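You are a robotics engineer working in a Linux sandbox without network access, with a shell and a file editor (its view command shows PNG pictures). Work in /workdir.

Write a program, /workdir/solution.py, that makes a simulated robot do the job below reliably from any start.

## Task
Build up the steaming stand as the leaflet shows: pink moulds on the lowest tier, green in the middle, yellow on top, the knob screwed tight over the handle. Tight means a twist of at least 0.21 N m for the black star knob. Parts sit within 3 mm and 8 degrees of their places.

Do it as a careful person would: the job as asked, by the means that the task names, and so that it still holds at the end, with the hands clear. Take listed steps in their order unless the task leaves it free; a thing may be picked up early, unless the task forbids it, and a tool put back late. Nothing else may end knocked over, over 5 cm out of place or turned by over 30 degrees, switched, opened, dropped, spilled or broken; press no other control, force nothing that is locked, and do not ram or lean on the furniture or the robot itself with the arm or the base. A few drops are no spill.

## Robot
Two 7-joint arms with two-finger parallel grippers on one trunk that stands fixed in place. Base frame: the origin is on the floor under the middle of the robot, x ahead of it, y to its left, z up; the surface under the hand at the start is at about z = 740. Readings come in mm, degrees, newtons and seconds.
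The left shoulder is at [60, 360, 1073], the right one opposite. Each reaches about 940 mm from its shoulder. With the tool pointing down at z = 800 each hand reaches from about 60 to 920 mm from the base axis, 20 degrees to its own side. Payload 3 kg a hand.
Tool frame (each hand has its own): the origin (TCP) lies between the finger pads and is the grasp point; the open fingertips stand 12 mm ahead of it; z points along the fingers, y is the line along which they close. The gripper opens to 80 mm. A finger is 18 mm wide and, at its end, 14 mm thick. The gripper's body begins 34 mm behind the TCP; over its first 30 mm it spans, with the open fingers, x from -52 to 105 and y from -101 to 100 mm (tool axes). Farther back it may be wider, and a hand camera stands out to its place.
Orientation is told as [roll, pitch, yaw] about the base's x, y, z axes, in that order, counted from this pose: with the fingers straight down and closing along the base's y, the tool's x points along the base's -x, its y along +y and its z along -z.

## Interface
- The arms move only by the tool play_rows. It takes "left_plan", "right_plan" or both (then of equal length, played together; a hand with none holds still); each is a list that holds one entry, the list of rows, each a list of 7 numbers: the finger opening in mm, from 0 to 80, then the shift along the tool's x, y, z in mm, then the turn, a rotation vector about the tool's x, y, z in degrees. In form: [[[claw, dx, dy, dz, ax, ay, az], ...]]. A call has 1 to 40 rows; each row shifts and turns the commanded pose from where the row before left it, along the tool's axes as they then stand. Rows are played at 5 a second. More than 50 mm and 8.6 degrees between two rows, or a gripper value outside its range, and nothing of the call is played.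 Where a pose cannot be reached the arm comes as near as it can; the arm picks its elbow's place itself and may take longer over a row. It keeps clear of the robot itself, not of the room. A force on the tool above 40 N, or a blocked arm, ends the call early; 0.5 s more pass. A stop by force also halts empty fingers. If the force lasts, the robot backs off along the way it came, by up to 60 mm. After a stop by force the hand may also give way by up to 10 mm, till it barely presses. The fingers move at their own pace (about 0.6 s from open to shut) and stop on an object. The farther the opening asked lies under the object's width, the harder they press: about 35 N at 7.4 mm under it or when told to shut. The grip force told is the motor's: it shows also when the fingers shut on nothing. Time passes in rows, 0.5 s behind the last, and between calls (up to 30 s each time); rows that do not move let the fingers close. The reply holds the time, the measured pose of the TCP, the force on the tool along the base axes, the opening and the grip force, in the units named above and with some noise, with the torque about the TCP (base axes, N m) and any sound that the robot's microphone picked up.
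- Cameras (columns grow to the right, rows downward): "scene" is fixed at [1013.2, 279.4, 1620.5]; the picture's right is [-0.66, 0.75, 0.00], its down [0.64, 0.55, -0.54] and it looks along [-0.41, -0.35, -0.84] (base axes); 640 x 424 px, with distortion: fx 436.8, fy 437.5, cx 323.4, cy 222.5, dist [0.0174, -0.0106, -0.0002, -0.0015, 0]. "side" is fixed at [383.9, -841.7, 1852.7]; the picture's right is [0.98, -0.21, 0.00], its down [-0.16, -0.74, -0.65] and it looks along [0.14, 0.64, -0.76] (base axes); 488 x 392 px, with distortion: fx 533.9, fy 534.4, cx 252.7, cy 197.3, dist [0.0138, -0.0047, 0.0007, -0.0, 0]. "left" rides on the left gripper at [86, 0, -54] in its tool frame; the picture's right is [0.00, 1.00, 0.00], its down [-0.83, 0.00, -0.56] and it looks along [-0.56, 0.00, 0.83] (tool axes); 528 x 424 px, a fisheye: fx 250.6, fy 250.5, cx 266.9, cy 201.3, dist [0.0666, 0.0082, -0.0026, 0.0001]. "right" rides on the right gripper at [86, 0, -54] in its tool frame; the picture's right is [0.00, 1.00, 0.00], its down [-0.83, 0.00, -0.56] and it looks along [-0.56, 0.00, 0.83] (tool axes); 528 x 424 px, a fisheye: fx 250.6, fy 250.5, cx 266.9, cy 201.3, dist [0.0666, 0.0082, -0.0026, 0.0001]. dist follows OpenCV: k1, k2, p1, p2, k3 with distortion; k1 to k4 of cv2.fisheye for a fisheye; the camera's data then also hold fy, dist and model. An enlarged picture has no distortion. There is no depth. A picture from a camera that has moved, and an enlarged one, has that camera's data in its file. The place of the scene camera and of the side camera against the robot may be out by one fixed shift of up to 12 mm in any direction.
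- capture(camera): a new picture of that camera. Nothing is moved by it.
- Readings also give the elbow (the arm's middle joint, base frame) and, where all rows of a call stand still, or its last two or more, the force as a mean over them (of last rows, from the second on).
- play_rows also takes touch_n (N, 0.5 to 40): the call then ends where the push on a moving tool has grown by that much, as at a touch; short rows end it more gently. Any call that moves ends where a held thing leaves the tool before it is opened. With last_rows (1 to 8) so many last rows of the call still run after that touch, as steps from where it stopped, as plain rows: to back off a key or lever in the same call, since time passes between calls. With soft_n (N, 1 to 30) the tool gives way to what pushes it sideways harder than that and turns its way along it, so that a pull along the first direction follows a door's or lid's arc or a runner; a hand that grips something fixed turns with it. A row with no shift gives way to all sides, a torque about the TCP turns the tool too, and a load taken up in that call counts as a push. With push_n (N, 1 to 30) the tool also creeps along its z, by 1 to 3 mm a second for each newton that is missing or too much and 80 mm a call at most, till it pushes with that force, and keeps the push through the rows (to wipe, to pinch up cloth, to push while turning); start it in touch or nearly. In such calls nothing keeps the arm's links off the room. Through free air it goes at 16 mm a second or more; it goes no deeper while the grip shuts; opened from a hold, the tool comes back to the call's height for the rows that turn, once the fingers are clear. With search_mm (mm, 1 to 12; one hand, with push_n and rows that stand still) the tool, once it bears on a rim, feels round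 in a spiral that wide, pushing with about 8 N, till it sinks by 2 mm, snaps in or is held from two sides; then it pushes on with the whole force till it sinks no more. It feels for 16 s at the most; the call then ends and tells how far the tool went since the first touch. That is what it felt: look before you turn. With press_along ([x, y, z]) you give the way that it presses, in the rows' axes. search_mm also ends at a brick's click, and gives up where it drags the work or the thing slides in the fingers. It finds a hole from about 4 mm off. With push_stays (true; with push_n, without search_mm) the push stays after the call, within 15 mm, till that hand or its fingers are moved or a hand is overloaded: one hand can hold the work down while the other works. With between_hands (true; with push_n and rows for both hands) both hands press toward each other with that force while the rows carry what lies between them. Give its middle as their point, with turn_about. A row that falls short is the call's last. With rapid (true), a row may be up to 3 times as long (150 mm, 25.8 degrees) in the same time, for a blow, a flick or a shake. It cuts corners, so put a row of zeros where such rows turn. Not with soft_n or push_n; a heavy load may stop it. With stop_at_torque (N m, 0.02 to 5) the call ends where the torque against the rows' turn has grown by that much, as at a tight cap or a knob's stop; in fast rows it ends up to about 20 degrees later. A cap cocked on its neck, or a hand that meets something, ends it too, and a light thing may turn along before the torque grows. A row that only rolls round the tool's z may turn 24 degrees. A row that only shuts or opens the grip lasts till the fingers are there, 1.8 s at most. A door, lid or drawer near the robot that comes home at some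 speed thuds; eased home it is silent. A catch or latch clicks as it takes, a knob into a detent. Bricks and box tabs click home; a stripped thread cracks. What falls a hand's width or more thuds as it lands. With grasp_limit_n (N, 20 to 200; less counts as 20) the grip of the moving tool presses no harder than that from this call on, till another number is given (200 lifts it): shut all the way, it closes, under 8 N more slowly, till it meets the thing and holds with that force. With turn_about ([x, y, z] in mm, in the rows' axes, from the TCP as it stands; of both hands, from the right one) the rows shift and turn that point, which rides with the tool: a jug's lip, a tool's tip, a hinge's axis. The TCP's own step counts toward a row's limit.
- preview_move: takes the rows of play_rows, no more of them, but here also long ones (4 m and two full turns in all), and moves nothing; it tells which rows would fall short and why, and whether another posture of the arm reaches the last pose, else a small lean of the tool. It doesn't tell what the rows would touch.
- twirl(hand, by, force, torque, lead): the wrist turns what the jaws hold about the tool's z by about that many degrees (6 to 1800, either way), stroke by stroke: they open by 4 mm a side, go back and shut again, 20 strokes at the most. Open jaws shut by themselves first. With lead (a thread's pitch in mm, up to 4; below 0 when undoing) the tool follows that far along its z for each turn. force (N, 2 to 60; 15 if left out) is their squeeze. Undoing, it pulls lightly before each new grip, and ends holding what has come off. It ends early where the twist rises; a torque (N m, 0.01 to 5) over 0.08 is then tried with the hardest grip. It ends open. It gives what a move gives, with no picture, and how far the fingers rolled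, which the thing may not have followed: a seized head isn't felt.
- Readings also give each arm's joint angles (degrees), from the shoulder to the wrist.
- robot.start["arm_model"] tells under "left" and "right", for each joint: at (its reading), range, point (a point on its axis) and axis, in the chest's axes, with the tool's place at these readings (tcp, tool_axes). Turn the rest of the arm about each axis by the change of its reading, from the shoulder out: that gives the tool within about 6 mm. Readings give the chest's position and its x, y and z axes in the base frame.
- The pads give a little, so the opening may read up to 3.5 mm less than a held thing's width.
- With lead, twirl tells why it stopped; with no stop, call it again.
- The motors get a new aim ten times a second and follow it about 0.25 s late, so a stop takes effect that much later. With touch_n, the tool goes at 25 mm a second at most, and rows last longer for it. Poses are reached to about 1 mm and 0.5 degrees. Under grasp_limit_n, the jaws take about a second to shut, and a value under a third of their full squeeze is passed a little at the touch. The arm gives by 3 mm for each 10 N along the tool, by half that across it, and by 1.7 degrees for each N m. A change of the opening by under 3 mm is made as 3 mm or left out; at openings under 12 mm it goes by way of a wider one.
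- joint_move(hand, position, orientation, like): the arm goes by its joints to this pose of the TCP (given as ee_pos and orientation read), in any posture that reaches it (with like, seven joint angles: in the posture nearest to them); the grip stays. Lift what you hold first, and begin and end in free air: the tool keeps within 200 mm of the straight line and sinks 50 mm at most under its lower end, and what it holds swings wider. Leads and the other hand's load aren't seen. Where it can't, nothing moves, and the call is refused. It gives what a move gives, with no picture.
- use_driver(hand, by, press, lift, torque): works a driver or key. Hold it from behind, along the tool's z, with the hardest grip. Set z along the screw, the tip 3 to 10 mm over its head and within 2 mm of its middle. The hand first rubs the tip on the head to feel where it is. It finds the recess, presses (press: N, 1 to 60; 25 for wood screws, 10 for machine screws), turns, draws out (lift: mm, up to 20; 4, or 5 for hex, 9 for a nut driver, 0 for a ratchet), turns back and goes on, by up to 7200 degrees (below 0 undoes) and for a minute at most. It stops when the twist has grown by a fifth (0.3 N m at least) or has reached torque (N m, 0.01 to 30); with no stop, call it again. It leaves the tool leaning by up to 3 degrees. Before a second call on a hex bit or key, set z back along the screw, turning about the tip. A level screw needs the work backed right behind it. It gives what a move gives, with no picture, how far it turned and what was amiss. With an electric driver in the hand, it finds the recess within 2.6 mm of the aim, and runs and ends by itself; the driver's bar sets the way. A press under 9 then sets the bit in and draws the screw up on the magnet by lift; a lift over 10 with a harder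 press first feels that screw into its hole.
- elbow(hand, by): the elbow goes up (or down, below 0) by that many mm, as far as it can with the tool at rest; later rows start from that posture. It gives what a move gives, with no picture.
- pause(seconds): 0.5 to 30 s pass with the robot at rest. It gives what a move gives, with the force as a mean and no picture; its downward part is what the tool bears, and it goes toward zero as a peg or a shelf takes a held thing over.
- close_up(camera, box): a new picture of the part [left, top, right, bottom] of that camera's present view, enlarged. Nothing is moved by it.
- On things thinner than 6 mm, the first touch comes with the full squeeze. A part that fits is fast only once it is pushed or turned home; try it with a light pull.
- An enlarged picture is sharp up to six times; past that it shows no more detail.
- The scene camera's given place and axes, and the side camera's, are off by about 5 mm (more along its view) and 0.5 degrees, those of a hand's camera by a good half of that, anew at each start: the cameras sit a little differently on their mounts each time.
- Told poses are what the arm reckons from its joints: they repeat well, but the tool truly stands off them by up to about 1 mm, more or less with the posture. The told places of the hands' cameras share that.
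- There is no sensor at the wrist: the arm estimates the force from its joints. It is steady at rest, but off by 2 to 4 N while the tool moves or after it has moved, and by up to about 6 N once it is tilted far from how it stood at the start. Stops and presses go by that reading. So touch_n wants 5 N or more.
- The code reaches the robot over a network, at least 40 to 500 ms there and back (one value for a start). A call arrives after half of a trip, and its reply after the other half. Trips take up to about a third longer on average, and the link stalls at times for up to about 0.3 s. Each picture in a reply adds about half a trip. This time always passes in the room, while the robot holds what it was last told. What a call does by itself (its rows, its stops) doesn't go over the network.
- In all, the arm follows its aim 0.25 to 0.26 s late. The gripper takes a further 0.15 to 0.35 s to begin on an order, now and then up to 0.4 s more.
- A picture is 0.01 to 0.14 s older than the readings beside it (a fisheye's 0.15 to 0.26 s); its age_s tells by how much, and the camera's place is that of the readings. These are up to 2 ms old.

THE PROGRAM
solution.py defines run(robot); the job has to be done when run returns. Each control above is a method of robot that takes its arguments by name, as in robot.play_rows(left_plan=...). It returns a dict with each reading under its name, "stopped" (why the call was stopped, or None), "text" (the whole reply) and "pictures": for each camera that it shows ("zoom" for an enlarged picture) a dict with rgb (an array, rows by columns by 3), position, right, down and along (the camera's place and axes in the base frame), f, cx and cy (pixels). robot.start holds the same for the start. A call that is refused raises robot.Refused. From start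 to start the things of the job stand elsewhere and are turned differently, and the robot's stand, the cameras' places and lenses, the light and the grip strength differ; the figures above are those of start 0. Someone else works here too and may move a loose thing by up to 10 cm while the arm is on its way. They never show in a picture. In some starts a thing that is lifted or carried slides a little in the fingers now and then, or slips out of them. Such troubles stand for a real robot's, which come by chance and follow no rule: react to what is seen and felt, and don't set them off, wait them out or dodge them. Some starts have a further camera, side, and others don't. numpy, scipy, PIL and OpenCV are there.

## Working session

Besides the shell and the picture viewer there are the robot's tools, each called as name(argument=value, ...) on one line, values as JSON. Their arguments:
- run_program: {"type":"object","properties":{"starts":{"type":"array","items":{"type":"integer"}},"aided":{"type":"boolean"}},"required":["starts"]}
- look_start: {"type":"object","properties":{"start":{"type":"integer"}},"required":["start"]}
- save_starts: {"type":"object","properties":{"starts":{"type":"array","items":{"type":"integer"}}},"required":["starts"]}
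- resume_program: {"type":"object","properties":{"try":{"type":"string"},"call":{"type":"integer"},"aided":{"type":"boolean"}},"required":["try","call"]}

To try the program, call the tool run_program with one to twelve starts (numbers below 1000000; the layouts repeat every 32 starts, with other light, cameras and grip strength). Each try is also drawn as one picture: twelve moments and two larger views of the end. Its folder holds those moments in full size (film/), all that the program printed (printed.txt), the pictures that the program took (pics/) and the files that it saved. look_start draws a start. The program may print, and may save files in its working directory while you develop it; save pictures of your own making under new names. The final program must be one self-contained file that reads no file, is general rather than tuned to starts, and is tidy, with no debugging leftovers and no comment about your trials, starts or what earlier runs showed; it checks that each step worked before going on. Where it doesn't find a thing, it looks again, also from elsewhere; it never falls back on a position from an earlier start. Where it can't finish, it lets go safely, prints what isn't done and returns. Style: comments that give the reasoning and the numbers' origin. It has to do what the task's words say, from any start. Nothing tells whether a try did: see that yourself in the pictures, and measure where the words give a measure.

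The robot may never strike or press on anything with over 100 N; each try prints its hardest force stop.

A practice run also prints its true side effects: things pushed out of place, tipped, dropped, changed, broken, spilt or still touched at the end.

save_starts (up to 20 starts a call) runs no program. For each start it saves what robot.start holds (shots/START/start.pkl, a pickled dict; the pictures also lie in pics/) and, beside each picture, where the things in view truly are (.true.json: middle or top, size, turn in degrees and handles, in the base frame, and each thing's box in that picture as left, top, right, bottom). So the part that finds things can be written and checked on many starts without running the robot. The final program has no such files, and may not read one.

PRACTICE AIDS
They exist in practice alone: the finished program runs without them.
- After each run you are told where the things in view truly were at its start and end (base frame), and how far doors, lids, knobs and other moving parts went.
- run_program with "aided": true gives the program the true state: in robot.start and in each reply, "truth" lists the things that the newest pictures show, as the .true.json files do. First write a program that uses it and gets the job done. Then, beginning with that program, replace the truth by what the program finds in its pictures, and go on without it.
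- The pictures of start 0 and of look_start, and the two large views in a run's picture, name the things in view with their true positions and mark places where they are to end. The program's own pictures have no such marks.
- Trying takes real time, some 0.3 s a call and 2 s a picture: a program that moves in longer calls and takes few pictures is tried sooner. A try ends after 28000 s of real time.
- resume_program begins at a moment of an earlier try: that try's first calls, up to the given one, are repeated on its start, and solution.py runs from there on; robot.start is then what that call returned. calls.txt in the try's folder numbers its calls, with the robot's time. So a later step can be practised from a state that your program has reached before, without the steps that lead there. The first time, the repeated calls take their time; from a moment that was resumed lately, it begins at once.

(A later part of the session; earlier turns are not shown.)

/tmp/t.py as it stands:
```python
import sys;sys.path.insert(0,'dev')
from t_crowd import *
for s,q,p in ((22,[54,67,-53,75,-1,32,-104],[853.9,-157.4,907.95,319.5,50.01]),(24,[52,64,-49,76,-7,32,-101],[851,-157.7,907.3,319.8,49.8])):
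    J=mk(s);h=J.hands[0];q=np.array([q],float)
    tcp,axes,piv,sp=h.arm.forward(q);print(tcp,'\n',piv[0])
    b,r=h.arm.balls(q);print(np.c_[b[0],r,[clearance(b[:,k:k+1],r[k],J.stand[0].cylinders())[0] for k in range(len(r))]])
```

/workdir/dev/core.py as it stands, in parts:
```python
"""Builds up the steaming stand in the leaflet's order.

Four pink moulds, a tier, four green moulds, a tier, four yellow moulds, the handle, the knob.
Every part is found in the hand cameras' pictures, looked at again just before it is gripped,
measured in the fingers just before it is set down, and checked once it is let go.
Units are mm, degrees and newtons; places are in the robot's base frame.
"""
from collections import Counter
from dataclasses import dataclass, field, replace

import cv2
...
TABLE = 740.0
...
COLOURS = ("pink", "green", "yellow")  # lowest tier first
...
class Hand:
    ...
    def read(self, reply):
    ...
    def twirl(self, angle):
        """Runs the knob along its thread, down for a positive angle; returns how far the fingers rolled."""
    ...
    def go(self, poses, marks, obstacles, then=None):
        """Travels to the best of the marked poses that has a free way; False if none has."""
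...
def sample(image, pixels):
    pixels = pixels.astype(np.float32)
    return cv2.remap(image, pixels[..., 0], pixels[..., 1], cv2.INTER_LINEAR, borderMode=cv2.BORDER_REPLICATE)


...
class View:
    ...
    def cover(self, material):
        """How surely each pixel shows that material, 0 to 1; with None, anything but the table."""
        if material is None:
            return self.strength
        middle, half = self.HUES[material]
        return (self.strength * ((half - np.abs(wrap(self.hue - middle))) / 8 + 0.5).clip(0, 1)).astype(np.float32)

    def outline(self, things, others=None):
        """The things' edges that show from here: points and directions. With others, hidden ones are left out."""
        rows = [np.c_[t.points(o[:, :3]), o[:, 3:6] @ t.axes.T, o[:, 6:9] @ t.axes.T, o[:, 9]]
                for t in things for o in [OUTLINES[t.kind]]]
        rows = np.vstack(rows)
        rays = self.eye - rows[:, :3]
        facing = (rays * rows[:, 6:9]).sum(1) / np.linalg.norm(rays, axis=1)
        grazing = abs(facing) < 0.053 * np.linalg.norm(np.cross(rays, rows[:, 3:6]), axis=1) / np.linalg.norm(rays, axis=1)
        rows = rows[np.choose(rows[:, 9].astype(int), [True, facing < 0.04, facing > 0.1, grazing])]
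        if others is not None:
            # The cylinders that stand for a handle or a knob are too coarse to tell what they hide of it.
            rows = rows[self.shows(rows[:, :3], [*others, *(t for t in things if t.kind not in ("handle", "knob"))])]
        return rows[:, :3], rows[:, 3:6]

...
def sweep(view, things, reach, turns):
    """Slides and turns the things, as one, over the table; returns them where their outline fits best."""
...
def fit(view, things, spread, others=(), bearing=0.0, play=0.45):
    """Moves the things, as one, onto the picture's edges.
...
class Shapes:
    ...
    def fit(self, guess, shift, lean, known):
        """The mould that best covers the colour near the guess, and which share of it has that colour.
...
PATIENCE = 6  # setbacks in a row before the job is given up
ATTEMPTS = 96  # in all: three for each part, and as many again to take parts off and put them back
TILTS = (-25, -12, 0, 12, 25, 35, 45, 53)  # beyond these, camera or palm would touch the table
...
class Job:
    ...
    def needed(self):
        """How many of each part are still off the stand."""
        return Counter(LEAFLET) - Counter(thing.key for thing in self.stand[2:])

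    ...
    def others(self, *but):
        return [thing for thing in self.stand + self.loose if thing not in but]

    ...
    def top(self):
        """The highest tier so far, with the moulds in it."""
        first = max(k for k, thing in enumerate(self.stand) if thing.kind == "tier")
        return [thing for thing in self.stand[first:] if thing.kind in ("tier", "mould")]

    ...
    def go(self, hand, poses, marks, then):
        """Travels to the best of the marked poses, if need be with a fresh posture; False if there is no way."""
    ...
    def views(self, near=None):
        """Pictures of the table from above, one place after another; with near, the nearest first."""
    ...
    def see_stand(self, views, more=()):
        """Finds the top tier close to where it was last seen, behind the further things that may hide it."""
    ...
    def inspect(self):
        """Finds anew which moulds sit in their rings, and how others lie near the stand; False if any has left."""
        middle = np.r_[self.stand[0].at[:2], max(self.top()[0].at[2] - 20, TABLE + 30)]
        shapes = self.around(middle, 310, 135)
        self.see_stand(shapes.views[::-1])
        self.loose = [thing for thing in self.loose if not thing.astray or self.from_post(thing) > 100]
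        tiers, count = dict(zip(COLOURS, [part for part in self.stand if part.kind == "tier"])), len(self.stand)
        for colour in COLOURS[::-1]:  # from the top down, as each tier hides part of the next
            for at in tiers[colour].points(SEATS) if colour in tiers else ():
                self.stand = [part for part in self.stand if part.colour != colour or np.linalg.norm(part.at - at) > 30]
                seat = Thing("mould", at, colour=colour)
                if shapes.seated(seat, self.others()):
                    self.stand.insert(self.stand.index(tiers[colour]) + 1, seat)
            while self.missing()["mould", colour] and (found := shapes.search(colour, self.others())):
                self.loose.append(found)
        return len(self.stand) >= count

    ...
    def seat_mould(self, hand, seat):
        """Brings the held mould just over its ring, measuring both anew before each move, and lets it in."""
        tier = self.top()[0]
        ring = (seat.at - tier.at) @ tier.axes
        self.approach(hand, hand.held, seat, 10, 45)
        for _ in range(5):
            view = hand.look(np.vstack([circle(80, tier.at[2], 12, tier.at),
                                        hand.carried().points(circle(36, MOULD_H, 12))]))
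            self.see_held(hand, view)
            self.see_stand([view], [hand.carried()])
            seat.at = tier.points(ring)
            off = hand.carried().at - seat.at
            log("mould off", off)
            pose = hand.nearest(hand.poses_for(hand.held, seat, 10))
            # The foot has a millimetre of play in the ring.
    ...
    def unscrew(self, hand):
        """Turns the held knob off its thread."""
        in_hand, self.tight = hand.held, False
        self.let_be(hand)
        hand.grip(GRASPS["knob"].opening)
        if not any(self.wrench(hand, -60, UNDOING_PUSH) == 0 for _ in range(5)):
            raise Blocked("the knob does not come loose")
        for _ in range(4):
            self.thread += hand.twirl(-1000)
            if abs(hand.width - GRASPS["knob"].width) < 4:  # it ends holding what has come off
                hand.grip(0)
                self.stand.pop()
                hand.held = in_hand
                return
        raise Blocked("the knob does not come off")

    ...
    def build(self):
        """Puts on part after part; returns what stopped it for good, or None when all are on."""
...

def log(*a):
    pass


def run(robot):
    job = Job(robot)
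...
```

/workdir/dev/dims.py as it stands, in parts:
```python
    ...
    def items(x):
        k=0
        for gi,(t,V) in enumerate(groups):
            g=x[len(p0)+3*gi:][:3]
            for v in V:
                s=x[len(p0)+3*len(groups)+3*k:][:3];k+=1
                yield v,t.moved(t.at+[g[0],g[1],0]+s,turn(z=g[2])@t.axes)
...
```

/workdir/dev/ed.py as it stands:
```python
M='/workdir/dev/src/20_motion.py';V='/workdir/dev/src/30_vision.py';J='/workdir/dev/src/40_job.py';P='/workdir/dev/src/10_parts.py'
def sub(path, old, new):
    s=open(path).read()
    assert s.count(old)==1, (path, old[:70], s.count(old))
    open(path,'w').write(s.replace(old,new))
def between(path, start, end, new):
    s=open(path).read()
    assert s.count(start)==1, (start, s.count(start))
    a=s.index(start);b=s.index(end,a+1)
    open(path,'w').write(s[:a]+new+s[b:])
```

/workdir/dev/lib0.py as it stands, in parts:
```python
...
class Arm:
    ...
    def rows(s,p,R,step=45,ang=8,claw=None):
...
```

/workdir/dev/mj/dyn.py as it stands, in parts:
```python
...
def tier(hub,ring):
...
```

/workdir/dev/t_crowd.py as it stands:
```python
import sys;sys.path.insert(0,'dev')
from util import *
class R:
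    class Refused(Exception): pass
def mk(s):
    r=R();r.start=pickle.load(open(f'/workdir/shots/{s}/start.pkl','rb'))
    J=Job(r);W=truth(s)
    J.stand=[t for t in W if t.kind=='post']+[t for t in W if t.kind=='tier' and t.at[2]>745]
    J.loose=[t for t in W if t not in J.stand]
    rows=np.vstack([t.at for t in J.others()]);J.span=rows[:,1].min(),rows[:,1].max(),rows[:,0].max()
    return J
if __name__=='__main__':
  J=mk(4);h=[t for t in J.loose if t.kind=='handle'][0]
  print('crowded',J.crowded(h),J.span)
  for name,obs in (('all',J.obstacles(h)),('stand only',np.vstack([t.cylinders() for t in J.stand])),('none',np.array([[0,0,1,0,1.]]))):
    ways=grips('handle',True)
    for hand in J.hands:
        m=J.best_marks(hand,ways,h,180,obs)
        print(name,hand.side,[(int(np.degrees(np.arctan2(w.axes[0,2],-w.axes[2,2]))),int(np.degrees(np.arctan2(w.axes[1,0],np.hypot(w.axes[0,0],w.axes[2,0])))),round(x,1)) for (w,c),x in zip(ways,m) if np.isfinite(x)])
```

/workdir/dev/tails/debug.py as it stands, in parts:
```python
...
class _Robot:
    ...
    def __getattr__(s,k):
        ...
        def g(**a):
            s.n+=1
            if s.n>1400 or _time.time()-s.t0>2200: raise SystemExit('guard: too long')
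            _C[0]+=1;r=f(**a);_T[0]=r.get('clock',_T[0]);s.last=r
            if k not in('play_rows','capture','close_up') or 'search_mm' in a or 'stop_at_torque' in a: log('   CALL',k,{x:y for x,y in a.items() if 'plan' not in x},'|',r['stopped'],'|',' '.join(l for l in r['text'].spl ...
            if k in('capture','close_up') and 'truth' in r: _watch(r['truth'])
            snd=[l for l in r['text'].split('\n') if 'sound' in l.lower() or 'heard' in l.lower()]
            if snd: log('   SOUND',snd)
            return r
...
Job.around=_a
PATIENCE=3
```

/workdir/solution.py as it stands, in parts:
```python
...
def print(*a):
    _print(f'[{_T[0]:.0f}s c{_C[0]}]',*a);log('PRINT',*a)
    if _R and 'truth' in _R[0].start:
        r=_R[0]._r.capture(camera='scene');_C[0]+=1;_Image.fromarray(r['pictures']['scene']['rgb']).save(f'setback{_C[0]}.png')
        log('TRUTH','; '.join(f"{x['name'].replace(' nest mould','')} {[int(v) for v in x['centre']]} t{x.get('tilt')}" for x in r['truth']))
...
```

```bash
cd /workdir/dev; python3 - <<'EOF'
from ed import *
sub(J,'''        self.see_stand(shapes.views[::-1])
''','''        try:
            self.see_stand(shapes.views[::-1])
        except Blocked:
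            if not self.setbacks:  # after a setback it has just been found from above, where less of it is hidden
                raise
''')
sub(J,"        for _ in range(4):\n            self.thread += hand.twirl(-1000)","        for _ in range(5):\n            self.thread += hand.twirl(-1000)")
sub(J,"ATTEMPTS = 96  # in all: three for each part, and as many again to take parts off and put them back","ATTEMPTS = 150  # steps in all: enough to take the stand apart and build it again twice")
sub('/workdir/dev/tails/debug.py',"PATIENCE=3","")
sub('/workdir/dev/tails/debug.py',"s.n>1400 or _time.time()-s.t0>2200","s.n>1700 or _time.time()-s.t0>3000")
EOF
cat build.sh; cat src/*.py | awk 'length>120{print length": "$0}' | grep -v "log(" ; python3 -m pyflakes core.py 2>&1 | head
```

```text
#!/bin/bash
# build.sh [tails...]
cd /workdir
cat dev/src/*.py > dev/core.py
cp dev/core.py solution.py
for t in "$@"; do cat dev/tails/$t.py >> solution.py; done
python3 -c "import ast;ast.parse(open('solution.py').read())" && wc -l solution.py
123:         grazing = abs(facing) < 0.053 * np.linalg.norm(np.cross(rays, rows[:, 3:6]), axis=1) / np.linalg.norm(rays, axis=1)
127:             tints = {colour: sample(cv2.morphologyEx(view.cover(colour), cv2.MORPH_CLOSE, np.ones((5, 5))), pixels)[seen] > 0.5
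124:         """The shapes within reach of the point, seen from four sides; on the stand, from low enough to see under a tier."""
123:         hands = sorted(self.hands, key=lambda hand: 0.5 * np.linalg.norm(hand.pose[:2] - point[:2]) - hand.sign * point[1])
121:         marks = np.where(room > 12, room.clip(None, 60) - 0.08 * np.linalg.norm(grid[:, :2] - (540, 0), axis=1), -np.inf)
127:         slid, swung = (fit(view, [part], spread, (), hand.pose[3]) for spread in ((4, 1, 8, 1, 1.5, 4), (10, 1, 14, 1, 25, 8)))
123:         fits = [fit(view, start, (4, 4, 0, 0, 0, 4), self.others(post)) for start in ([post], sweep(view, [post], 9, [0]))]
121:             neighbours = [mould for mould in self.top()[1:] if any(np.linalg.norm(mould.at - s.at) < 95 for s in strays)]
121:         left = [f"put on {count} x {colour} {kind}".replace("  ", " ") for (kind, colour), count in job.needed().items()]
python3.13: No module named pyflakes
```

```bash
cd /workdir/dev; python3 - <<'EOF'
from ed import *
sub(V,'''        grazing = abs(facing) < 0.053 * np.linalg.norm(np.cross(rays, rows[:, 3:6]), axis=1) / np.linalg.norm(rays, axis=1)
''','''        # Of the 60 upright lines round a wall, those within half a step of its outline are taken.
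        grazing = abs(facing) < 0.053 * np.linalg.norm(np.cross(rays, rows[:, 3:6]), axis=1)
''')
sub(V,'''        rays = self.eye - rows[:, :3]
        facing = (rays * rows[:, 6:9]).sum(1) / np.linalg.norm(rays, axis=1)
''','''        rays = self.eye - rows[:, :3]
        rays /= np.linalg.norm(rays, axis=1, keepdims=True)
        facing = (rays * rows[:, 6:9]).sum(1)
''')
sub(V,'''            tints = {colour: sample(cv2.morphologyEx(view.cover(colour), cv2.MORPH_CLOSE, np.ones((5, 5))), pixels)[seen] > 0.5
                     for colour in COLOURS}
''','''            closed = {c: cv2.morphologyEx(view.cover(c), cv2.MORPH_CLOSE, np.ones((5, 5))) for c in COLOURS}
            tints = {colour: sample(cover, pixels)[seen] > 0.5 for colour, cover in closed.items()}
''')
sub(J,'''        """The shapes within reach of the point, seen from four sides; on the stand, from low enough to see under a tier."""
        tilt = -15 if point[2] > TABLE + 40 else 0
        hands = sorted(self.hands, key=lambda hand: 0.5 * np.linalg.norm(hand.pose[:2] - point[:2]) - hand.sign * point[1])
        for hand in hands:
''','''        """The shapes within reach of the point, seen from four sides."""
        tilt = -15 if point[2] > TABLE + 40 else 0  # on the stand, from low enough to see under a tier
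        # The hand on the point's side goes first, unless the other is much nearer.
        for hand in sorted(self.hands, key=lambda h: 0.5 * np.linalg.norm(h.pose[:2] - point[:2]) - h.sign * point[1]):
''')
sub(J,'''        marks = np.where(room > 12, room.clip(None, 60) - 0.08 * np.linalg.norm(grid[:, :2] - (540, 0), axis=1), -np.inf)
''','''        outward = np.linalg.norm(grid[:, :2] - (540, 0), axis=1)
        marks = np.where(room > 12, room.clip(None, 60) - 0.08 * outward, -np.inf)
''')
sub(J,'''        slid, swung = (fit(view, [part], spread, (), hand.pose[3]) for spread in ((4, 1, 8, 1, 1.5, 4), (10, 1, 14, 1, 25, 8)))
''','''        slid = fit(view, [part], (4, 1, 8, 1, 1.5, 4), (), hand.pose[3])
        swung = fit(view, [part], (10, 1, 14, 1, 25, 8), (), hand.pose[3])
''')
sub(J,'''        fits = [fit(view, start, (4, 4, 0, 0, 0, 4), self.others(post)) for start in ([post], sweep(view, [post], 9, [0]))]
        found = max(fits, key=lambda each: each.match)
''','''        starts = [post], sweep(view, [post], 9, [0])
        found = max((fit(view, start, (4, 4, 0, 0, 0, 4), self.others(post)) for start in starts),
                    key=lambda each: each.match)
''')
sub(J,'''            neighbours = [mould for mould in self.top()[1:] if any(np.linalg.norm(mould.at - s.at) < 95 for s in strays)]
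''','''            neighbours = [mould for mould in self.top()[1:]
                          if any(np.linalg.norm(mould.at - stray.at) < 95 for stray in strays)]
''')
sub(J,'''        left = [f"put on {count} x {colour} {kind}".replace("  ", " ") for (kind, colour), count in job.needed().items()]
''','''        left = [f"put on {count} x {' '.join(key[::-1]).strip()}" for key, count in job.needed().items()]
''')
between(P,'"""Builds up','from collections','''"""Builds up the steaming stand in the leaflet's order.

Four pink moulds, a tier, four green moulds, a tier, four yellow moulds, the handle, the knob.
Every part is found in the hand cameras' pictures, looked at again just before it is gripped,
measured in the fingers just before it is set down, and checked once it is let go. Each full tier,
and the finished stand, is inspected from four sides. After any setback everything is looked at
anew; a mould that has left its ring is put right, and what lies above it comes off for that.
Units are mm, degrees and newtons; places are in the robot's base frame.
"""
''')
EOF
cat > build.sh <<'EOF'
#!/bin/bash
# build.sh [tails...] ; without tails the log lines are stripped
cd /workdir
cat dev/src/*.py > dev/core.py
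if [ $# -eq 0 ]; then
python3 - <<'PY'
import re
s=open('dev/core.py').read()
s=s.replace('def log(*a):\n    pass\n\n\n','')
s=re.sub(r'^ *log\(.*\n','',s,flags=re.M)
open('solution.py','w').write(s)
PY
else
cp dev/core.py solution.py
for t in "$@"; do cat dev/tails/$t.py >> solution.py; done
fi
python3 -c "import ast;ast.parse(open('solution.py').read())" && wc -l solution.py
EOF
cd ..; dev/build.sh; grep -n "log" solution.py | head; awk 'length>120' solution.py; cat > dev/lint.py <<'EOF'
import ast,re
s=open('/workdir/solution.py').read();t=ast.parse(s)
names=set()
for n in ast.walk(t):
    if isinstance(n,(ast.FunctionDef,ast.ClassDef)): names.add(n.name)
for n in t.body:
    if isinstance(n,ast.Assign):
        for x in ast.walk(n.targets[0]):
            if isinstance(x,ast.Name): names.add(x.id)
    if isinstance(n,(ast.Import,ast.ImportFrom)):
        for a in n.names: names.add(a.asname or a.name)
print('unused',[n for n in names if len(re.findall(r'\b'+n+r'\b',s))<2])
for f in ast.walk(t):
    if isinstance(f,ast.FunctionDef):
        st={x.id for x in ast.walk(f) if isinstance(x,ast.Name) and isinstance(x.ctx,ast.Store)}|{a.arg for a in f.args.args}
        ld={x.id for x in ast.walk(f) if isinstance(x,ast.Name) and isinstance(x.ctx,ast.Load)}
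        u=st-ld-{'_','self'}
        if u: print(f.name,u)
EOF
python3 dev/lint.py; dev/build.sh debug; timeout 100 python3 dev/fake.py 0 3 4 | cut -c1-300
```

```text
1900 solution.py
564:    """Red against green, and yellow against blue: logarithms of ratios, which shadows leave alone."""
565:    tone = np.log(cv2.GaussianBlur(rgb.astype(np.float32), (0, 0), 0.8) + 6)
591:        tone = np.log(cv2.GaussianBlur(self.rgb.astype(np.float32), (0, 0), 1.0) + 12)
948:            closed = {c: cv2.morphologyEx(view.cover(c), cv2.MORPH_CLOSE, np.ones((5, 5))) for c in COLOURS}
unused []
2054 solution.py
3 ok gap 1.3 (handle) slack 17 rows 970 cpu 17 gR35 pR35 pL35 pR35 pL53 tR50 gR35 gL35 gL53 gR45 tL53 yL35 yR35 yR35 yR35 hL35 kR0 17
4 ok gap 1.3 (handle) slack 17 rows 988 cpu 21 gR35 [carry [-16.  39.]] hR35 kR0 pR35 pR35 pL35 pL53 tL50 gR35 gR35 gL35 gL45 tR50 yL35 yR35 yR35 yR35 hR35 kR0 20
```

run_program(starts=[26,28,29,30,31,34])

```text
start 26: the program ran to its end; ended at 1051 s after 429 calls; force stops 0; side effects: none; picture: runs/050_start26/film.png
truly, at the start (base frame, mm): steaming stand base middle [667.0, -16.0, 837.0], turned 89.0 degrees; pink nest mould middle [439.0, 119.0, 753.0], turned -79.0 degrees; pink nest mould middle [658.0, -285.0, 753.0], turned -170.0 degrees; pink nest mould middle [826.0, 192.0, 753.0], turned -114.0 degrees; pink nest mould middle [482.0, -106.0, 753.0], turned -160.0 degrees; steaming tier middle [858.0, 68.0, 763.0], turned 179.0 degrees; green nest mould middle [460.0, 1.0, 753.0], turned 57.0 degrees; green nest mould middle [528.0, -299.0, 753.0], turned -12.0 degrees; green nest mould middle [731.0, -175.0, 753.0], turned 44.0 degrees; green nest mould middle [731.0, 115.0, 753.0], turned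 111.0 degrees; steaming tier middle [855.0, -148.0, 763.0], turned -91.0 degrees; yellow nest mould middle [520.0, 163.0, 753.0], turned 96.0 degrees; yellow nest mould middle [593.0, -135.0, 753.0], turned 4.0 degrees; yellow nest mould middle [841.0, -311.0, 753.0], turned -168.0 degrees; yellow nest mould middle [618.0, 172.0, 753.0], turned -52.0 degrees; wooden lifting handle middle [550.0, 1.0, 747.0], turned 102.0 degrees
truly, at the end (base frame, mm): steaming stand base middle [704.0, -66.0, 837.0], turned 84.0 degrees; pink nest mould middle [740.0, -110.0, 775.0], turned -114.0 degrees; pink nest mould middle [668.0, -22.0, 775.0], turned -84.0 degrees; pink nest mould middle [748.0, -30.0, 775.0], turned 82.0 degrees; pink nest mould middle [660.0, -101.0, 775.0], turned 107.0 degrees; steaming tier middle [704.0, -66.0, 837.0], turned 174.0 degrees; green nest mould middle [747.0, -30.0, 821.0], turned 133.0 degrees; green nest mould middle [739.0, -109.0, 821.0], turned 163.0 degrees; green nest mould middle [667.0, -22.0, 821.0], turned -160.0 degrees; green nest mould middle [660.0, -101.0, 821.0], turned -103.0 degrees; steaming tier middle [703.0, -66.0, 883.0], turned 174.0 degrees; yellow nest mould middle [739.0, -111.0, 867.0], turned 113.0 degrees; yellow nest mould middle [747.0, -31.0, 867.0], turned -130.0 degrees; yellow nest mould middle [660.0, -102.0, 867.0], turned -173.0 degrees; yellow nest mould middle [668.0, -22.0, 867.0], turned 135.0 degrees; wooden lifting handle middle [704.0, -66.0, 913.0], turned 174.0 degrees
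[1000s c411] Setback: a mould has left its ring.
[1051s c429] Done: all parts are on the stand, and the knob is tight.

start 28: the program ran to its end; ended at 1536 s after 603 calls; force stops 0; side effects: none; picture: runs/050_start28/film.png
truly, at the start (base frame, mm): steaming stand base middle [733.0, 15.0, 837.0], turned -82.0 degrees; pink nest mould middle [601.0, 48.0, 753.0], turned 1.0 degrees; pink nest mould middle [753.0, -224.0, 753.0], turned -123.0 degrees; pink nest mould middle [771.0, 268.0, 753.0], turned 178.0 degrees; pink nest mould middle [467.0, -28.0, 753.0], turned -168.0 degrees; steaming tier middle [901.0, 150.0, 763.0], turned -90.0 degrees; green nest mould middle [688.0, 266.0, 753.0], turned -81.0 degrees; green nest mould middle [469.0, -137.0, 753.0], turned -118.0 degrees; green nest mould middle [781.0, -125.0, 753.0], turned 44.0 degrees; green nest mould middle [771.0, 177.0, 753.0], turned 59.0 degrees; steaming tier middle [901.0, -110.0, 763.0], turned -90.0 degrees; yellow nest mould middle [594.0, 252.0, 753.0], turned -4.0 degrees; yellow nest mould middle [881.0, -238.0, 753.0], turned -126.0 degrees; yellow nest mould middle [659.0, -156.0, 753.0], turned -3.0 degrees; yellow nest mould middle [647.0, 165.0, 753.0], turned -39.0 degrees; wooden lifting handle middle [476.0, 131.0, 747.0], turned -55.0 degrees
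truly, at the end (base frame, mm): steaming stand base middle [734.0, 16.0, 837.0], turned -97.0 degrees; pink nest mould middle [779.0, 50.0, 775.0], turned -154.0 degrees; pink nest mould middle [700.0, 61.0, 775.0], turned 121.0 degrees; pink nest mould middle [689.0, -18.0, 775.0], turned -49.0 degrees; pink nest mould middle [768.0, -29.0, 775.0], turned 87.0 degrees; steaming tier middle [734.0, 15.0, 837.0], turned -97.0 degrees; green nest mould middle [690.0, -19.0, 821.0], turned 164.0 degrees; green nest mould middle [769.0, -29.0, 821.0], turned 166.0 degrees; green nest mould middle [700.0, 60.0, 821.0], turned -71.0 degrees; green nest mould middle [779.0, 50.0, 821.0], turned 12.0 degrees; steaming tier middle [734.0, 15.0, 883.0], turned -98.0 degrees; yellow nest mould middle [689.0, -20.0, 867.0], turned -108.0 degrees; yellow nest mould middle [700.0, 60.0, 867.0], turned -140.0 degrees; yellow nest mould middle [779.0, 50.0, 867.0], turned -158.0 degrees; yellow nest mould middle [769.0, -29.0, 867.0], turned 66.0 degrees; wooden lifting handle middle [735.0, 16.0, 913.0], turned -98.0 degrees
[133s c55] Setback: the pink mould is no longer where it was seen.
[241s c97] Setback: the pink mould slipped out of the fingers.
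[603s c242] Setback: the green mould slipped out of the fingers.
[718s c288] Setback: the green mould slipped out of the fingers.
[824s c332] Setback: the green mould slipped out of the fingers.
[1536s c603] Done: all parts are on the stand, and the knob is tight.

start 29: the program ran to its end; ended at 1007 s after 398 calls; force stops 0; side effects: none; picture: runs/050_start29/film.png
truly, at the start (base frame, mm): steaming stand base middle [652.0, -45.0, 837.0], turned -93.0 degrees; pink nest mould middle [636.0, 107.0, 753.0], turned -114.0 degrees; pink nest mould middle [456.0, -220.0, 753.0], turned -88.0 degrees; pink nest mould middle [513.0, -77.0, 753.0], turned -115.0 degrees; pink nest mould middle [569.0, -191.0, 753.0], turned 179.0 degrees; steaming tier middle [851.0, 100.0, 763.0], turned -90.0 degrees; green nest mould middle [689.0, 195.0, 753.0], turned -35.0 degrees; green nest mould middle [574.0, -293.0, 753.0], turned -88.0 degrees; green nest mould middle [731.0, -175.0, 753.0], turned 44.0 degrees; green nest mould middle [730.0, 83.0, 753.0], turned 171.0 degrees; steaming tier middle [851.0, -160.0, 763.0], turned -90.0 degrees; yellow nest mould middle [536.0, 138.0, 753.0], turned 58.0 degrees; yellow nest mould middle [646.0, -175.0, 753.0], turned -23.0 degrees; yellow nest mould middle [663.0, -300.0, 753.0], turned 37.0 degrees; yellow nest mould middle [395.0, 28.0, 753.0], turned -125.0 degrees; wooden lifting handle middle [462.0, 172.0, 747.0], turned 92.0 degrees
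truly, at the end (base frame, mm): steaming stand base middle [711.0, -53.0, 837.0], turned 180.0 degrees; pink nest mould middle [752.0, -13.0, 775.0], turned 58.0 degrees; pink nest mould middle [670.0, -93.0, 775.0], turned -177.0 degrees; pink nest mould middle [671.0, -12.0, 775.0], turned -103.0 degrees; pink nest mould middle [751.0, -94.0, 775.0], turned -39.0 degrees; steaming tier middle [711.0, -52.0, 837.0], turned -91.0 degrees; green nest mould middle [671.0, -12.0, 821.0], turned 177.0 degrees; green nest mould middle [671.0, -92.0, 821.0], turned 4.0 degrees; green nest mould middle [750.0, -13.0, 821.0], turned 97.0 degrees; green nest mould middle [750.0, -92.0, 821.0], turned 102.0 degrees; steaming tier middle [711.0, -53.0, 883.0], turned 179.0 degrees; yellow nest mould middle [671.0, -92.0, 867.0], turned 158.0 degrees; yellow nest mould middle [672.0, -13.0, 867.0], turned -90.0 degrees; yellow nest mould middle [752.0, -14.0, 867.0], turned 156.0 degrees; yellow nest mould middle [751.0, -94.0, 867.0], turned -135.0 degrees; wooden lifting handle middle [711.0, -53.0, 913.0], turned -91.0 degrees
[1007s c398] Done: all parts are on the stand, and the knob is tight.

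start 30: the program ran to its end; ended at 1259 s after 517 calls; force stops 0; side effects: none; picture: runs/050_start30/film.png
truly, at the start (base frame, mm): steaming stand base middle [647.0, 42.0, 837.0], turned -89.0 degrees; pink nest mould middle [585.0, 194.0, 753.0], turned -97.0 degrees; pink nest mould middle [605.0, -243.0, 753.0], turned -24.0 degrees; pink nest mould middle [440.0, -71.0, 753.0], turned -68.0 degrees; pink nest mould middle [416.0, -165.0, 753.0], turned -111.0 degrees; steaming tier middle [825.0, 131.0, 763.0], turned 177.0 degrees; green nest mould middle [844.0, 255.0, 753.0], turned 166.0 degrees; green nest mould middle [498.0, -249.0, 753.0], turned -19.0 degrees; green nest mould middle [877.0, -243.0, 753.0], turned 175.0 degrees; green nest mould middle [462.0, 245.0, 753.0], turned 92.0 degrees; steaming tier middle [828.0, -81.0, 763.0], turned -81.0 degrees; yellow nest mould middle [438.0, 100.0, 753.0], turned -37.0 degrees; yellow nest mould middle [614.0, -113.0, 753.0], turned -54.0 degrees; yellow nest mould middle [774.0, -236.0, 753.0], turned 23.0 degrees; yellow nest mould middle [692.0, 186.0, 753.0], turned 54.0 degrees; wooden lifting handle middle [531.0, 69.0, 747.0], turned -103.0 degrees
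truly, at the end (base frame, mm): steaming stand base middle [648.0, 42.0, 837.0], turned -93.0 degrees; pink nest mould middle [610.0, 84.0, 775.0], turned -71.0 degrees; pink nest mould middle [690.0, 80.0, 775.0], turned -97.0 degrees; pink nest mould middle [606.0, 4.0, 775.0], turned 24.0 degrees; pink nest mould middle [685.0, 0.0, 775.0], turned -76.0 degrees; steaming tier middle [648.0, 42.0, 837.0], turned 170.0 degrees; green nest mould middle [694.0, 74.0, 821.0], turned -38.0 degrees; green nest mould middle [601.0, 10.0, 821.0], turned -81.0 degrees; green nest mould middle [680.0, -5.0, 821.0], turned 179.0 degrees; green nest mould middle [616.0, 88.0, 821.0], turned -72.0 degrees; steaming tier middle [647.0, 42.0, 883.0], turned 177.0 degrees; yellow nest mould middle [606.0, 4.0, 867.0], turned 128.0 degrees; yellow nest mould middle [689.0, 79.0, 867.0], turned 102.0 degrees; yellow nest mould middle [686.0, 0.0, 867.0], turned 19.0 degrees; yellow nest mould middle [610.0, 84.0, 867.0], turned 110.0 degrees; wooden lifting handle middle [648.0, 42.0, 913.0], turned -3.0 degrees
[313s c153] Setback: the green mould slipped out of the fingers.
[434s c207] Setback: a green mould does not seem to sit in its ring.
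[761s c344] Setback: the yellow mould is no longer where it was seen.
[1259s c517] Done: all parts are on the stand, and the knob is tight.

start 31: the program ran to its end; ended at 1418 s after 564 calls; force stops 0; side effects: none; picture: runs/050_start31/film.png
truly, at the start (base frame, mm): steaming stand base middle [719.0, 6.0, 837.0], turned -95.0 degrees; pink nest mould middle [645.0, 183.0, 753.0], turned -11.0 degrees; pink nest mould middle [458.0, -169.0, 753.0], turned 167.0 degrees; pink nest mould middle [450.0, 254.0, 753.0], turned -177.0 degrees; pink nest mould middle [511.0, 11.0, 753.0], turned 26.0 degrees; steaming tier middle [891.0, 143.0, 763.0], turned -94.0 degrees; green nest mould middle [668.0, 277.0, 753.0], turned -44.0 degrees; green nest mould middle [545.0, -179.0, 753.0], turned -144.0 degrees; green nest mould middle [781.0, -125.0, 753.0], turned 44.0 degrees; green nest mould middle [730.0, 164.0, 753.0], turned -96.0 degrees; steaming tier middle [901.0, -110.0, 763.0], turned -90.0 degrees; yellow nest mould middle [484.0, 111.0, 753.0], turned -177.0 degrees; yellow nest mould middle [645.0, -141.0, 753.0], turned 11.0 degrees; yellow nest mould middle [761.0, -254.0, 753.0], turned 59.0 degrees; yellow nest mould middle [792.0, 268.0, 753.0], turned 77.0 degrees; wooden lifting handle middle [594.0, 26.0, 747.0], turned -80.0 degrees
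truly, at the end (base frame, mm): steaming stand base middle [719.0, 5.0, 837.0], turned -97.0 degrees; pink nest mould middle [764.0, 40.0, 775.0], turned 37.0 degrees; pink nest mould middle [685.0, 49.0, 775.0], turned -65.0 degrees; pink nest mould middle [755.0, -39.0, 775.0], turned 162.0 degrees; pink nest mould middle [675.0, -30.0, 775.0], turned 126.0 degrees; steaming tier middle [719.0, 5.0, 837.0], turned -7.0 degrees; green nest mould middle [764.0, 41.0, 821.0], turned -86.0 degrees; green nest mould middle [684.0, 50.0, 821.0], turned 64.0 degrees; green nest mould middle [753.0, -39.0, 821.0], turned -179.0 degrees; green nest mould middle [674.0, -29.0, 821.0], turned -10.0 degrees; steaming tier middle [719.0, 5.0, 883.0], turned -96.0 degrees; yellow nest mould middle [762.0, 40.0, 867.0], turned -107.0 degrees; yellow nest mould middle [683.0, 49.0, 867.0], turned -159.0 degrees; yellow nest mould middle [754.0, -39.0, 867.0], turned 47.0 degrees; yellow nest mould middle [675.0, -30.0, 867.0], turned 56.0 degrees; wooden lifting handle middle [719.0, 5.0, 913.0], turned -7.0 degrees
[481s c211] Setback: a mould has left its ring.
[1418s c564] Done: all parts are on the stand, and the knob is tight.

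start 34: the program ran to its end; ended at 1108 s after 437 calls; force stops 0; side effects: none; picture: runs/050_start34/film.png
truly, at the start (base frame, mm): steaming stand base middle [657.0, 35.0, 837.0], turned 178.0 degrees; pink nest mould middle [428.0, 59.0, 753.0], turned 153.0 degrees; pink nest mould middle [367.0, -106.0, 753.0], turned 64.0 degrees; pink nest mould middle [873.0, 226.0, 753.0], turned -83.0 degrees; pink nest mould middle [392.0, -247.0, 753.0], turned 16.0 degrees; steaming tier middle [851.0, 100.0, 763.0], turned -90.0 degrees; green nest mould middle [645.0, 185.0, 753.0], turned -83.0 degrees; green nest mould middle [487.0, -197.0, 753.0], turned 2.0 degrees; green nest mould middle [833.0, -302.0, 753.0], turned -77.0 degrees; green nest mould middle [452.0, 177.0, 753.0], turned 68.0 degrees; steaming tier middle [822.0, -157.0, 763.0], turned -91.0 degrees; yellow nest mould middle [535.0, 130.0, 753.0], turned -75.0 degrees; yellow nest mould middle [658.0, -171.0, 753.0], turned 101.0 degrees; yellow nest mould middle [562.0, -251.0, 753.0], turned 96.0 degrees; yellow nest mould middle [819.0, -28.0, 753.0], turned -156.0 degrees; wooden lifting handle middle [562.0, -110.0, 747.0], turned -87.0 degrees
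truly, at the end (base frame, mm): steaming stand base middle [657.0, 36.0, 837.0], turned 176.0 degrees; pink nest mould middle [621.0, 79.0, 775.0], turned -39.0 degrees; pink nest mould middle [700.0, 74.0, 775.0], turned 162.0 degrees; pink nest mould middle [615.0, -1.0, 775.0], turned -36.0 degrees; pink nest mould middle [695.0, -6.0, 775.0], turned -126.0 degrees; steaming tier middle [657.0, 36.0, 883.0], turned -94.0 degrees; green nest mould middle [616.0, -1.0, 821.0], turned 66.0 degrees; green nest mould middle [695.0, -6.0, 821.0], turned 110.0 degrees; green nest mould middle [621.0, 78.0, 821.0], turned -168.0 degrees; green nest mould middle [701.0, 73.0, 821.0], turned -113.0 degrees; steaming tier middle [658.0, 35.0, 837.0], turned -94.0 degrees; yellow nest mould middle [613.0, -1.0, 867.0], turned 2.0 degrees; yellow nest mould middle [699.0, 73.0, 867.0], turned -62.0 degrees; yellow nest mould middle [620.0, 79.0, 867.0], turned 83.0 degrees; yellow nest mould middle [693.0, -7.0, 867.0], turned -47.0 degrees; wooden lifting handle middle [657.0, 36.0, 913.0], turned -94.0 degrees
[169s c74] Setback: the fingers shut to 0 mm, not on the pink mould.
[226s c95] Setback: the pink mould is no longer where it was seen.
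[1108s c437] Done: all parts are on the stand, and the knob is tight.
```

```bash
cd /workdir; for s in 26 28 29 30 31 34; do echo "--- $s"; grep -E "^twist|^twirl|carry_stand|^== (relay|right|unscrew|screw_down)|stop_at_torque.*\| (stopped|None)|^on |blocked" runs/050_start$s/log.txt | sed "s/CALL play_rows.*True} |//; s/(right hand).*//; s/(left hand).*//; s/array//" | cut -c1-140; done
```

```text
--- 26
on 0.85 [-0.19  0.25  0.51] 0.09 -0.01
on 0.93 [-0.11 -0.02 -0.02] 0.04 0.27
on 0.87 [ 0.27 -0.13 -0.49] 0.17 0.36
== screw_down c343 t=756 left
twirl 45.2 {'stopped': None, 'clock': 813.9, 'fingers rolled': 1000.0, 'strokes': 6}
twirl 45.2 {'stopped': None, 'clock': 877.9, 'fingers rolled': 910.0, 'strokes': 6}
twirl 45.2 {'stopped': None, 'clock': 907.7, 'fingers rolled': 205.0, 'strokes': 3}
    stopped in row 14 
twist 0.12 -0.06
    stopped in row 6 
twist 0.31 -0.1
on 0.99 [ 2.07 -1.25 -0.08] 0.16 -22.39
--- 28
== right c127 t=316 ('pink mould', ([796.81, 157.43, 755.08]))
== right c148 t=377 ('pink mould', ([402.5,   0. , 757.5]))
on 0.83 [-0.49 -0.45  0.44] 0.14 0.28
on 0.87 [0.11 0.08 0.37] 0.22 0.07
on 0.74 [ 0.11 -0.67 -1.82] 0.93 -0.06
== screw_down c508 t=1231 right
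twirl 44.8 {'stopped': None, 'clock': 1294.0, 'fingers rolled': 910.0, 'strokes': 8}
twirl 47.4 {'stopped': None, 'clock': 1355.5, 'fingers rolled': 900.0, 'strokes': 6}
twirl 47.0 {'stopped': None, 'clock': 1405.7, 'fingers rolled': 305.0, 'strokes': 6}
    stopped in row 6 
twist 0.16 0.06
    stopped in row 5 
twist 0.07 0.05
    stopped in row 8 
twist 0.56 0.09
on 0.99 [2.   0.4  0.02] 0.29 27.2
--- 29
on 0.77 [ 0.08 -0.37  0.68] 0.21 0.12
on 0.78 [ 0.52 -0.1   1.03] 0.31 0.31
on 0.83 [ 0.16  0.22 -0.22] 1.28 -0.22
== screw_down c354 t=705 right
twirl 45.2 {'stopped': None, 'clock': 771.0, 'fingers rolled': 960.0, 'strokes': 6}
twirl 45.2 {'stopped': None, 'clock': 838.9, 'fingers rolled': 324.0, 'strokes': 9}
twirl 45.2 {'stopped': 'it turns too hard, or the strokes slip, at about 0.36 N m', 'clock': 927.6, 'fingers rolled': 784.0, 'strokes': 9}
twirl 45.2 {'stopped': None, 'clock': 952.0, 'fingers rolled': 47.0, 'strokes': 3}
    stopped in row 6 
twist 0.35 -0.07
on 0.98 [1.87 1.18 0.17] 0.39 0.36
--- 30
== relay c42 t=75 ('handle', ([531.29,  69.01, 740.  ]))
== relay c59 t=114 ('handle', ([531.29,  69.01, 740.  ]))
on 0.9 [ 0.68 -0.09  0.6 ] 0.14 0.11
== right c225 t=480 ('green mould', ([606.4 ,  94.  , 816.72]))
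== right c253 t=553 ('green mould', ([402.5, -60. , 757.5]))
on 0.83 [-0.   -0.06  0.22] 0.18 -0.23
on 0.74 [-0.14  0.41 -1.3 ] 0.47 0.05
== screw_down c474 t=1045 right
twirl 45.2 {'stopped': None, 'clock': 1108.3, 'fingers rolled': 1000.0, 'strokes': 7}
twirl 45.2 {'stopped': None, 'clock': 1172.5, 'fingers rolled': 950.0, 'strokes': 6}
twirl 45.2 {'stopped': None, 'clock': 1196.8, 'fingers rolled': 165.0, 'strokes': 3}
    stopped in row 16 
twist 0.37 -0.04
on 0.94 [ 1.43  0.31 -0.12] 0.15 39.73
--- 31
== relay c31 t=76 ('handle', ([592.62,  26.27, 740.  ]))
on 0.82 [-0.27 -0.36  0.35] 0.0 0.18
== relay c227 t=524 ('green mould', ([680.07,  48.03, 808.  ]))
== relay c239 t=558 ('green mould', ([673.05, -31.66, 808.  ]))
== relay c250 t=581 ('green mould', ([752.74, -38.68, 808.  ]))
== relay c261 t=611 ('green mould', ([759.76,  41.01, 808.  ]))
== relay c273 t=643 ('tier', ([716.41,   4.68, 814.  ]))
on 0.89 [0.39 0.26 0.44] 0.09 -0.13
on 0.85 [-0.25  0.22  0.33] 0.29 0.5
on 0.86 [ 0.29 -0.03 -0.8 ] 0.41 0.07
== screw_down c519 t=1195 right
twirl 45.1 {'stopped': None, 'clock': 1258.1, 'fingers rolled': 930.0, 'strokes': 6}
twirl 45.1 {'stopped': None, 'clock': 1321.5, 'fingers rolled': 900.0, 'strokes': 6}
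twirl 45.1 {'stopped': None, 'clock': 1350.0, 'fingers rolled': 285.0, 'strokes': 3}
    stopped in row 15 
twist 0.26 0.0
on 0.74 [-1.56 -0.27  2.06] 0.17 -12.39
--- 34
== relay c38 t=76 ('yellow mould', ([820.37, -26.14, 740.  ]))
on 0.68 [ 0.63 -0.26 -0.05] 0.1 0.27
on 0.85 [-0.35  0.38  0.56] 0.13 -0.08
on 0.79 [ 0.05  0.29 -0.29] 1.31 0.07
== screw_down c394 t=892 right
twirl 45.4 {'stopped': None, 'clock': 953.6, 'fingers rolled': 950.0, 'strokes': 6}
twirl 45.4 {'stopped': None, 'clock': 1017.5, 'fingers rolled': 900.0, 'strokes': 6}
twirl 45.4 {'stopped': None, 'clock': 1045.1, 'fingers rolled': 265.0, 'strokes': 3}
    stopped in row 16 
twist 0.2 -0.21
on 0.91 [0.21 0.37 0.47] 1.05 -2.64
```

View /workdir/runs/050_start30/film.png

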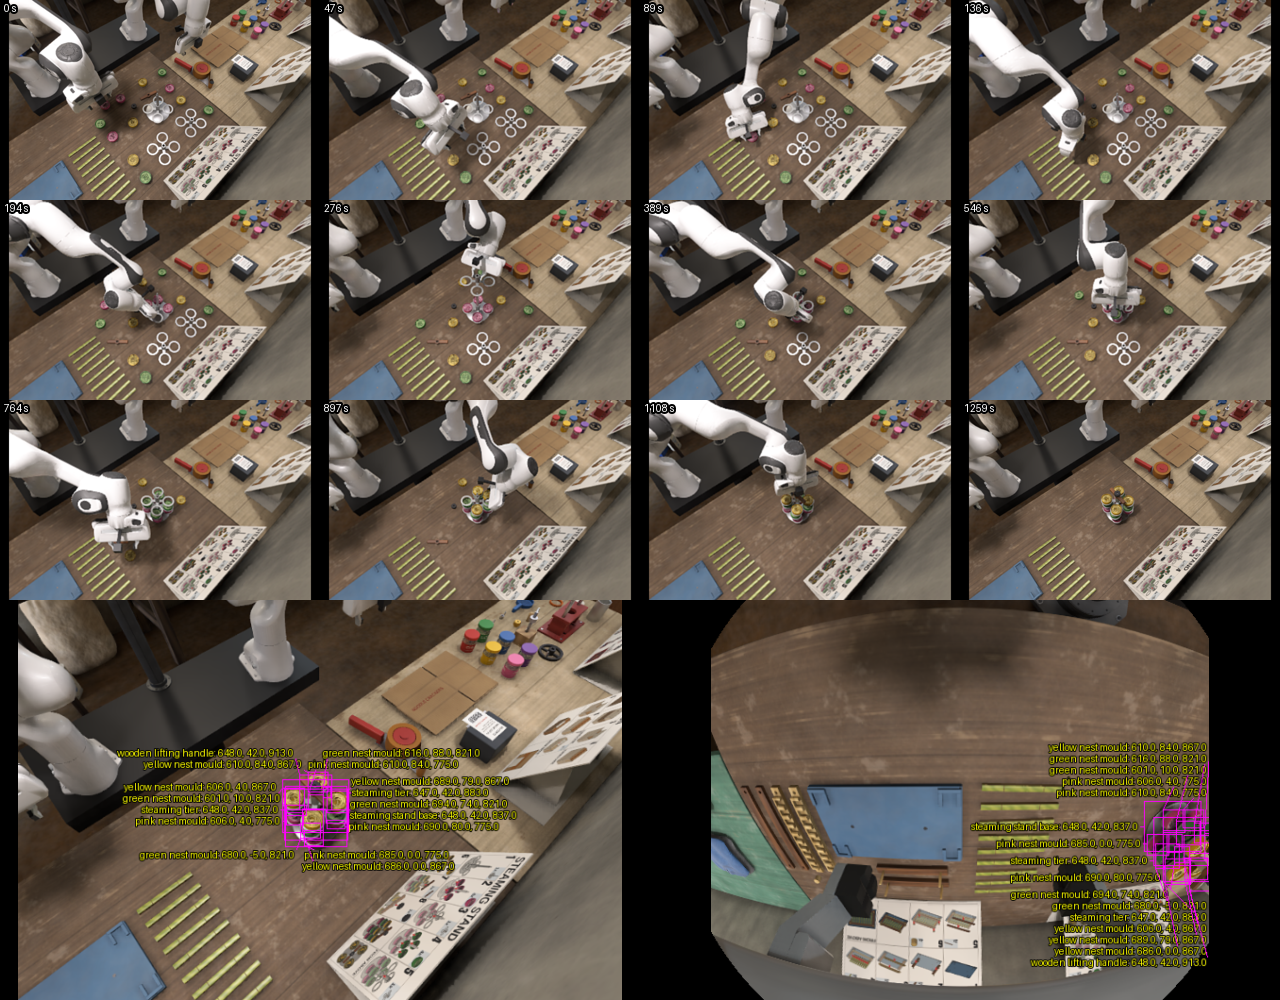

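```bash
cd /workdir; ls; ls runs | tail -20; wc -l solution.py dev/src/*.py; cat dev/build.sh
```

```text
dev
pics
runs
shots
solution.py
start0
view
043_start6
044_start11
044_start6
045_start15
045_start17
045_start19
045_start21
046_start17
047_start22
047_start24
047_start27
047_start4
048_start24
049_start4
050_start26
050_start28
050_start29
050_start30
050_start31
050_start34
  2054 solution.py
   122 dev/src/10_parts.py
   367 dev/src/20_motion.py
   540 dev/src/30_vision.py
   887 dev/src/40_job.py
  3970 total
#!/bin/bash
# build.sh [tails...] ; without tails the log lines are stripped
cd /workdir
cat dev/src/*.py > dev/core.py
if [ $# -eq 0 ]; then
python3 - <<'PY'
import re
s=open('dev/core.py').read()
s=s.replace('def log(*a):\n    pass\n\n\n','')
s=re.sub(r'^ *log\(.*\n','',s,flags=re.M)
open('solution.py','w').write(s)
PY
else
cp dev/core.py solution.py
for t in "$@"; do cat dev/tails/$t.py >> solution.py; done
fi
python3 -c "import ast;ast.parse(open('solution.py').read())" && wc -l solution.py
```

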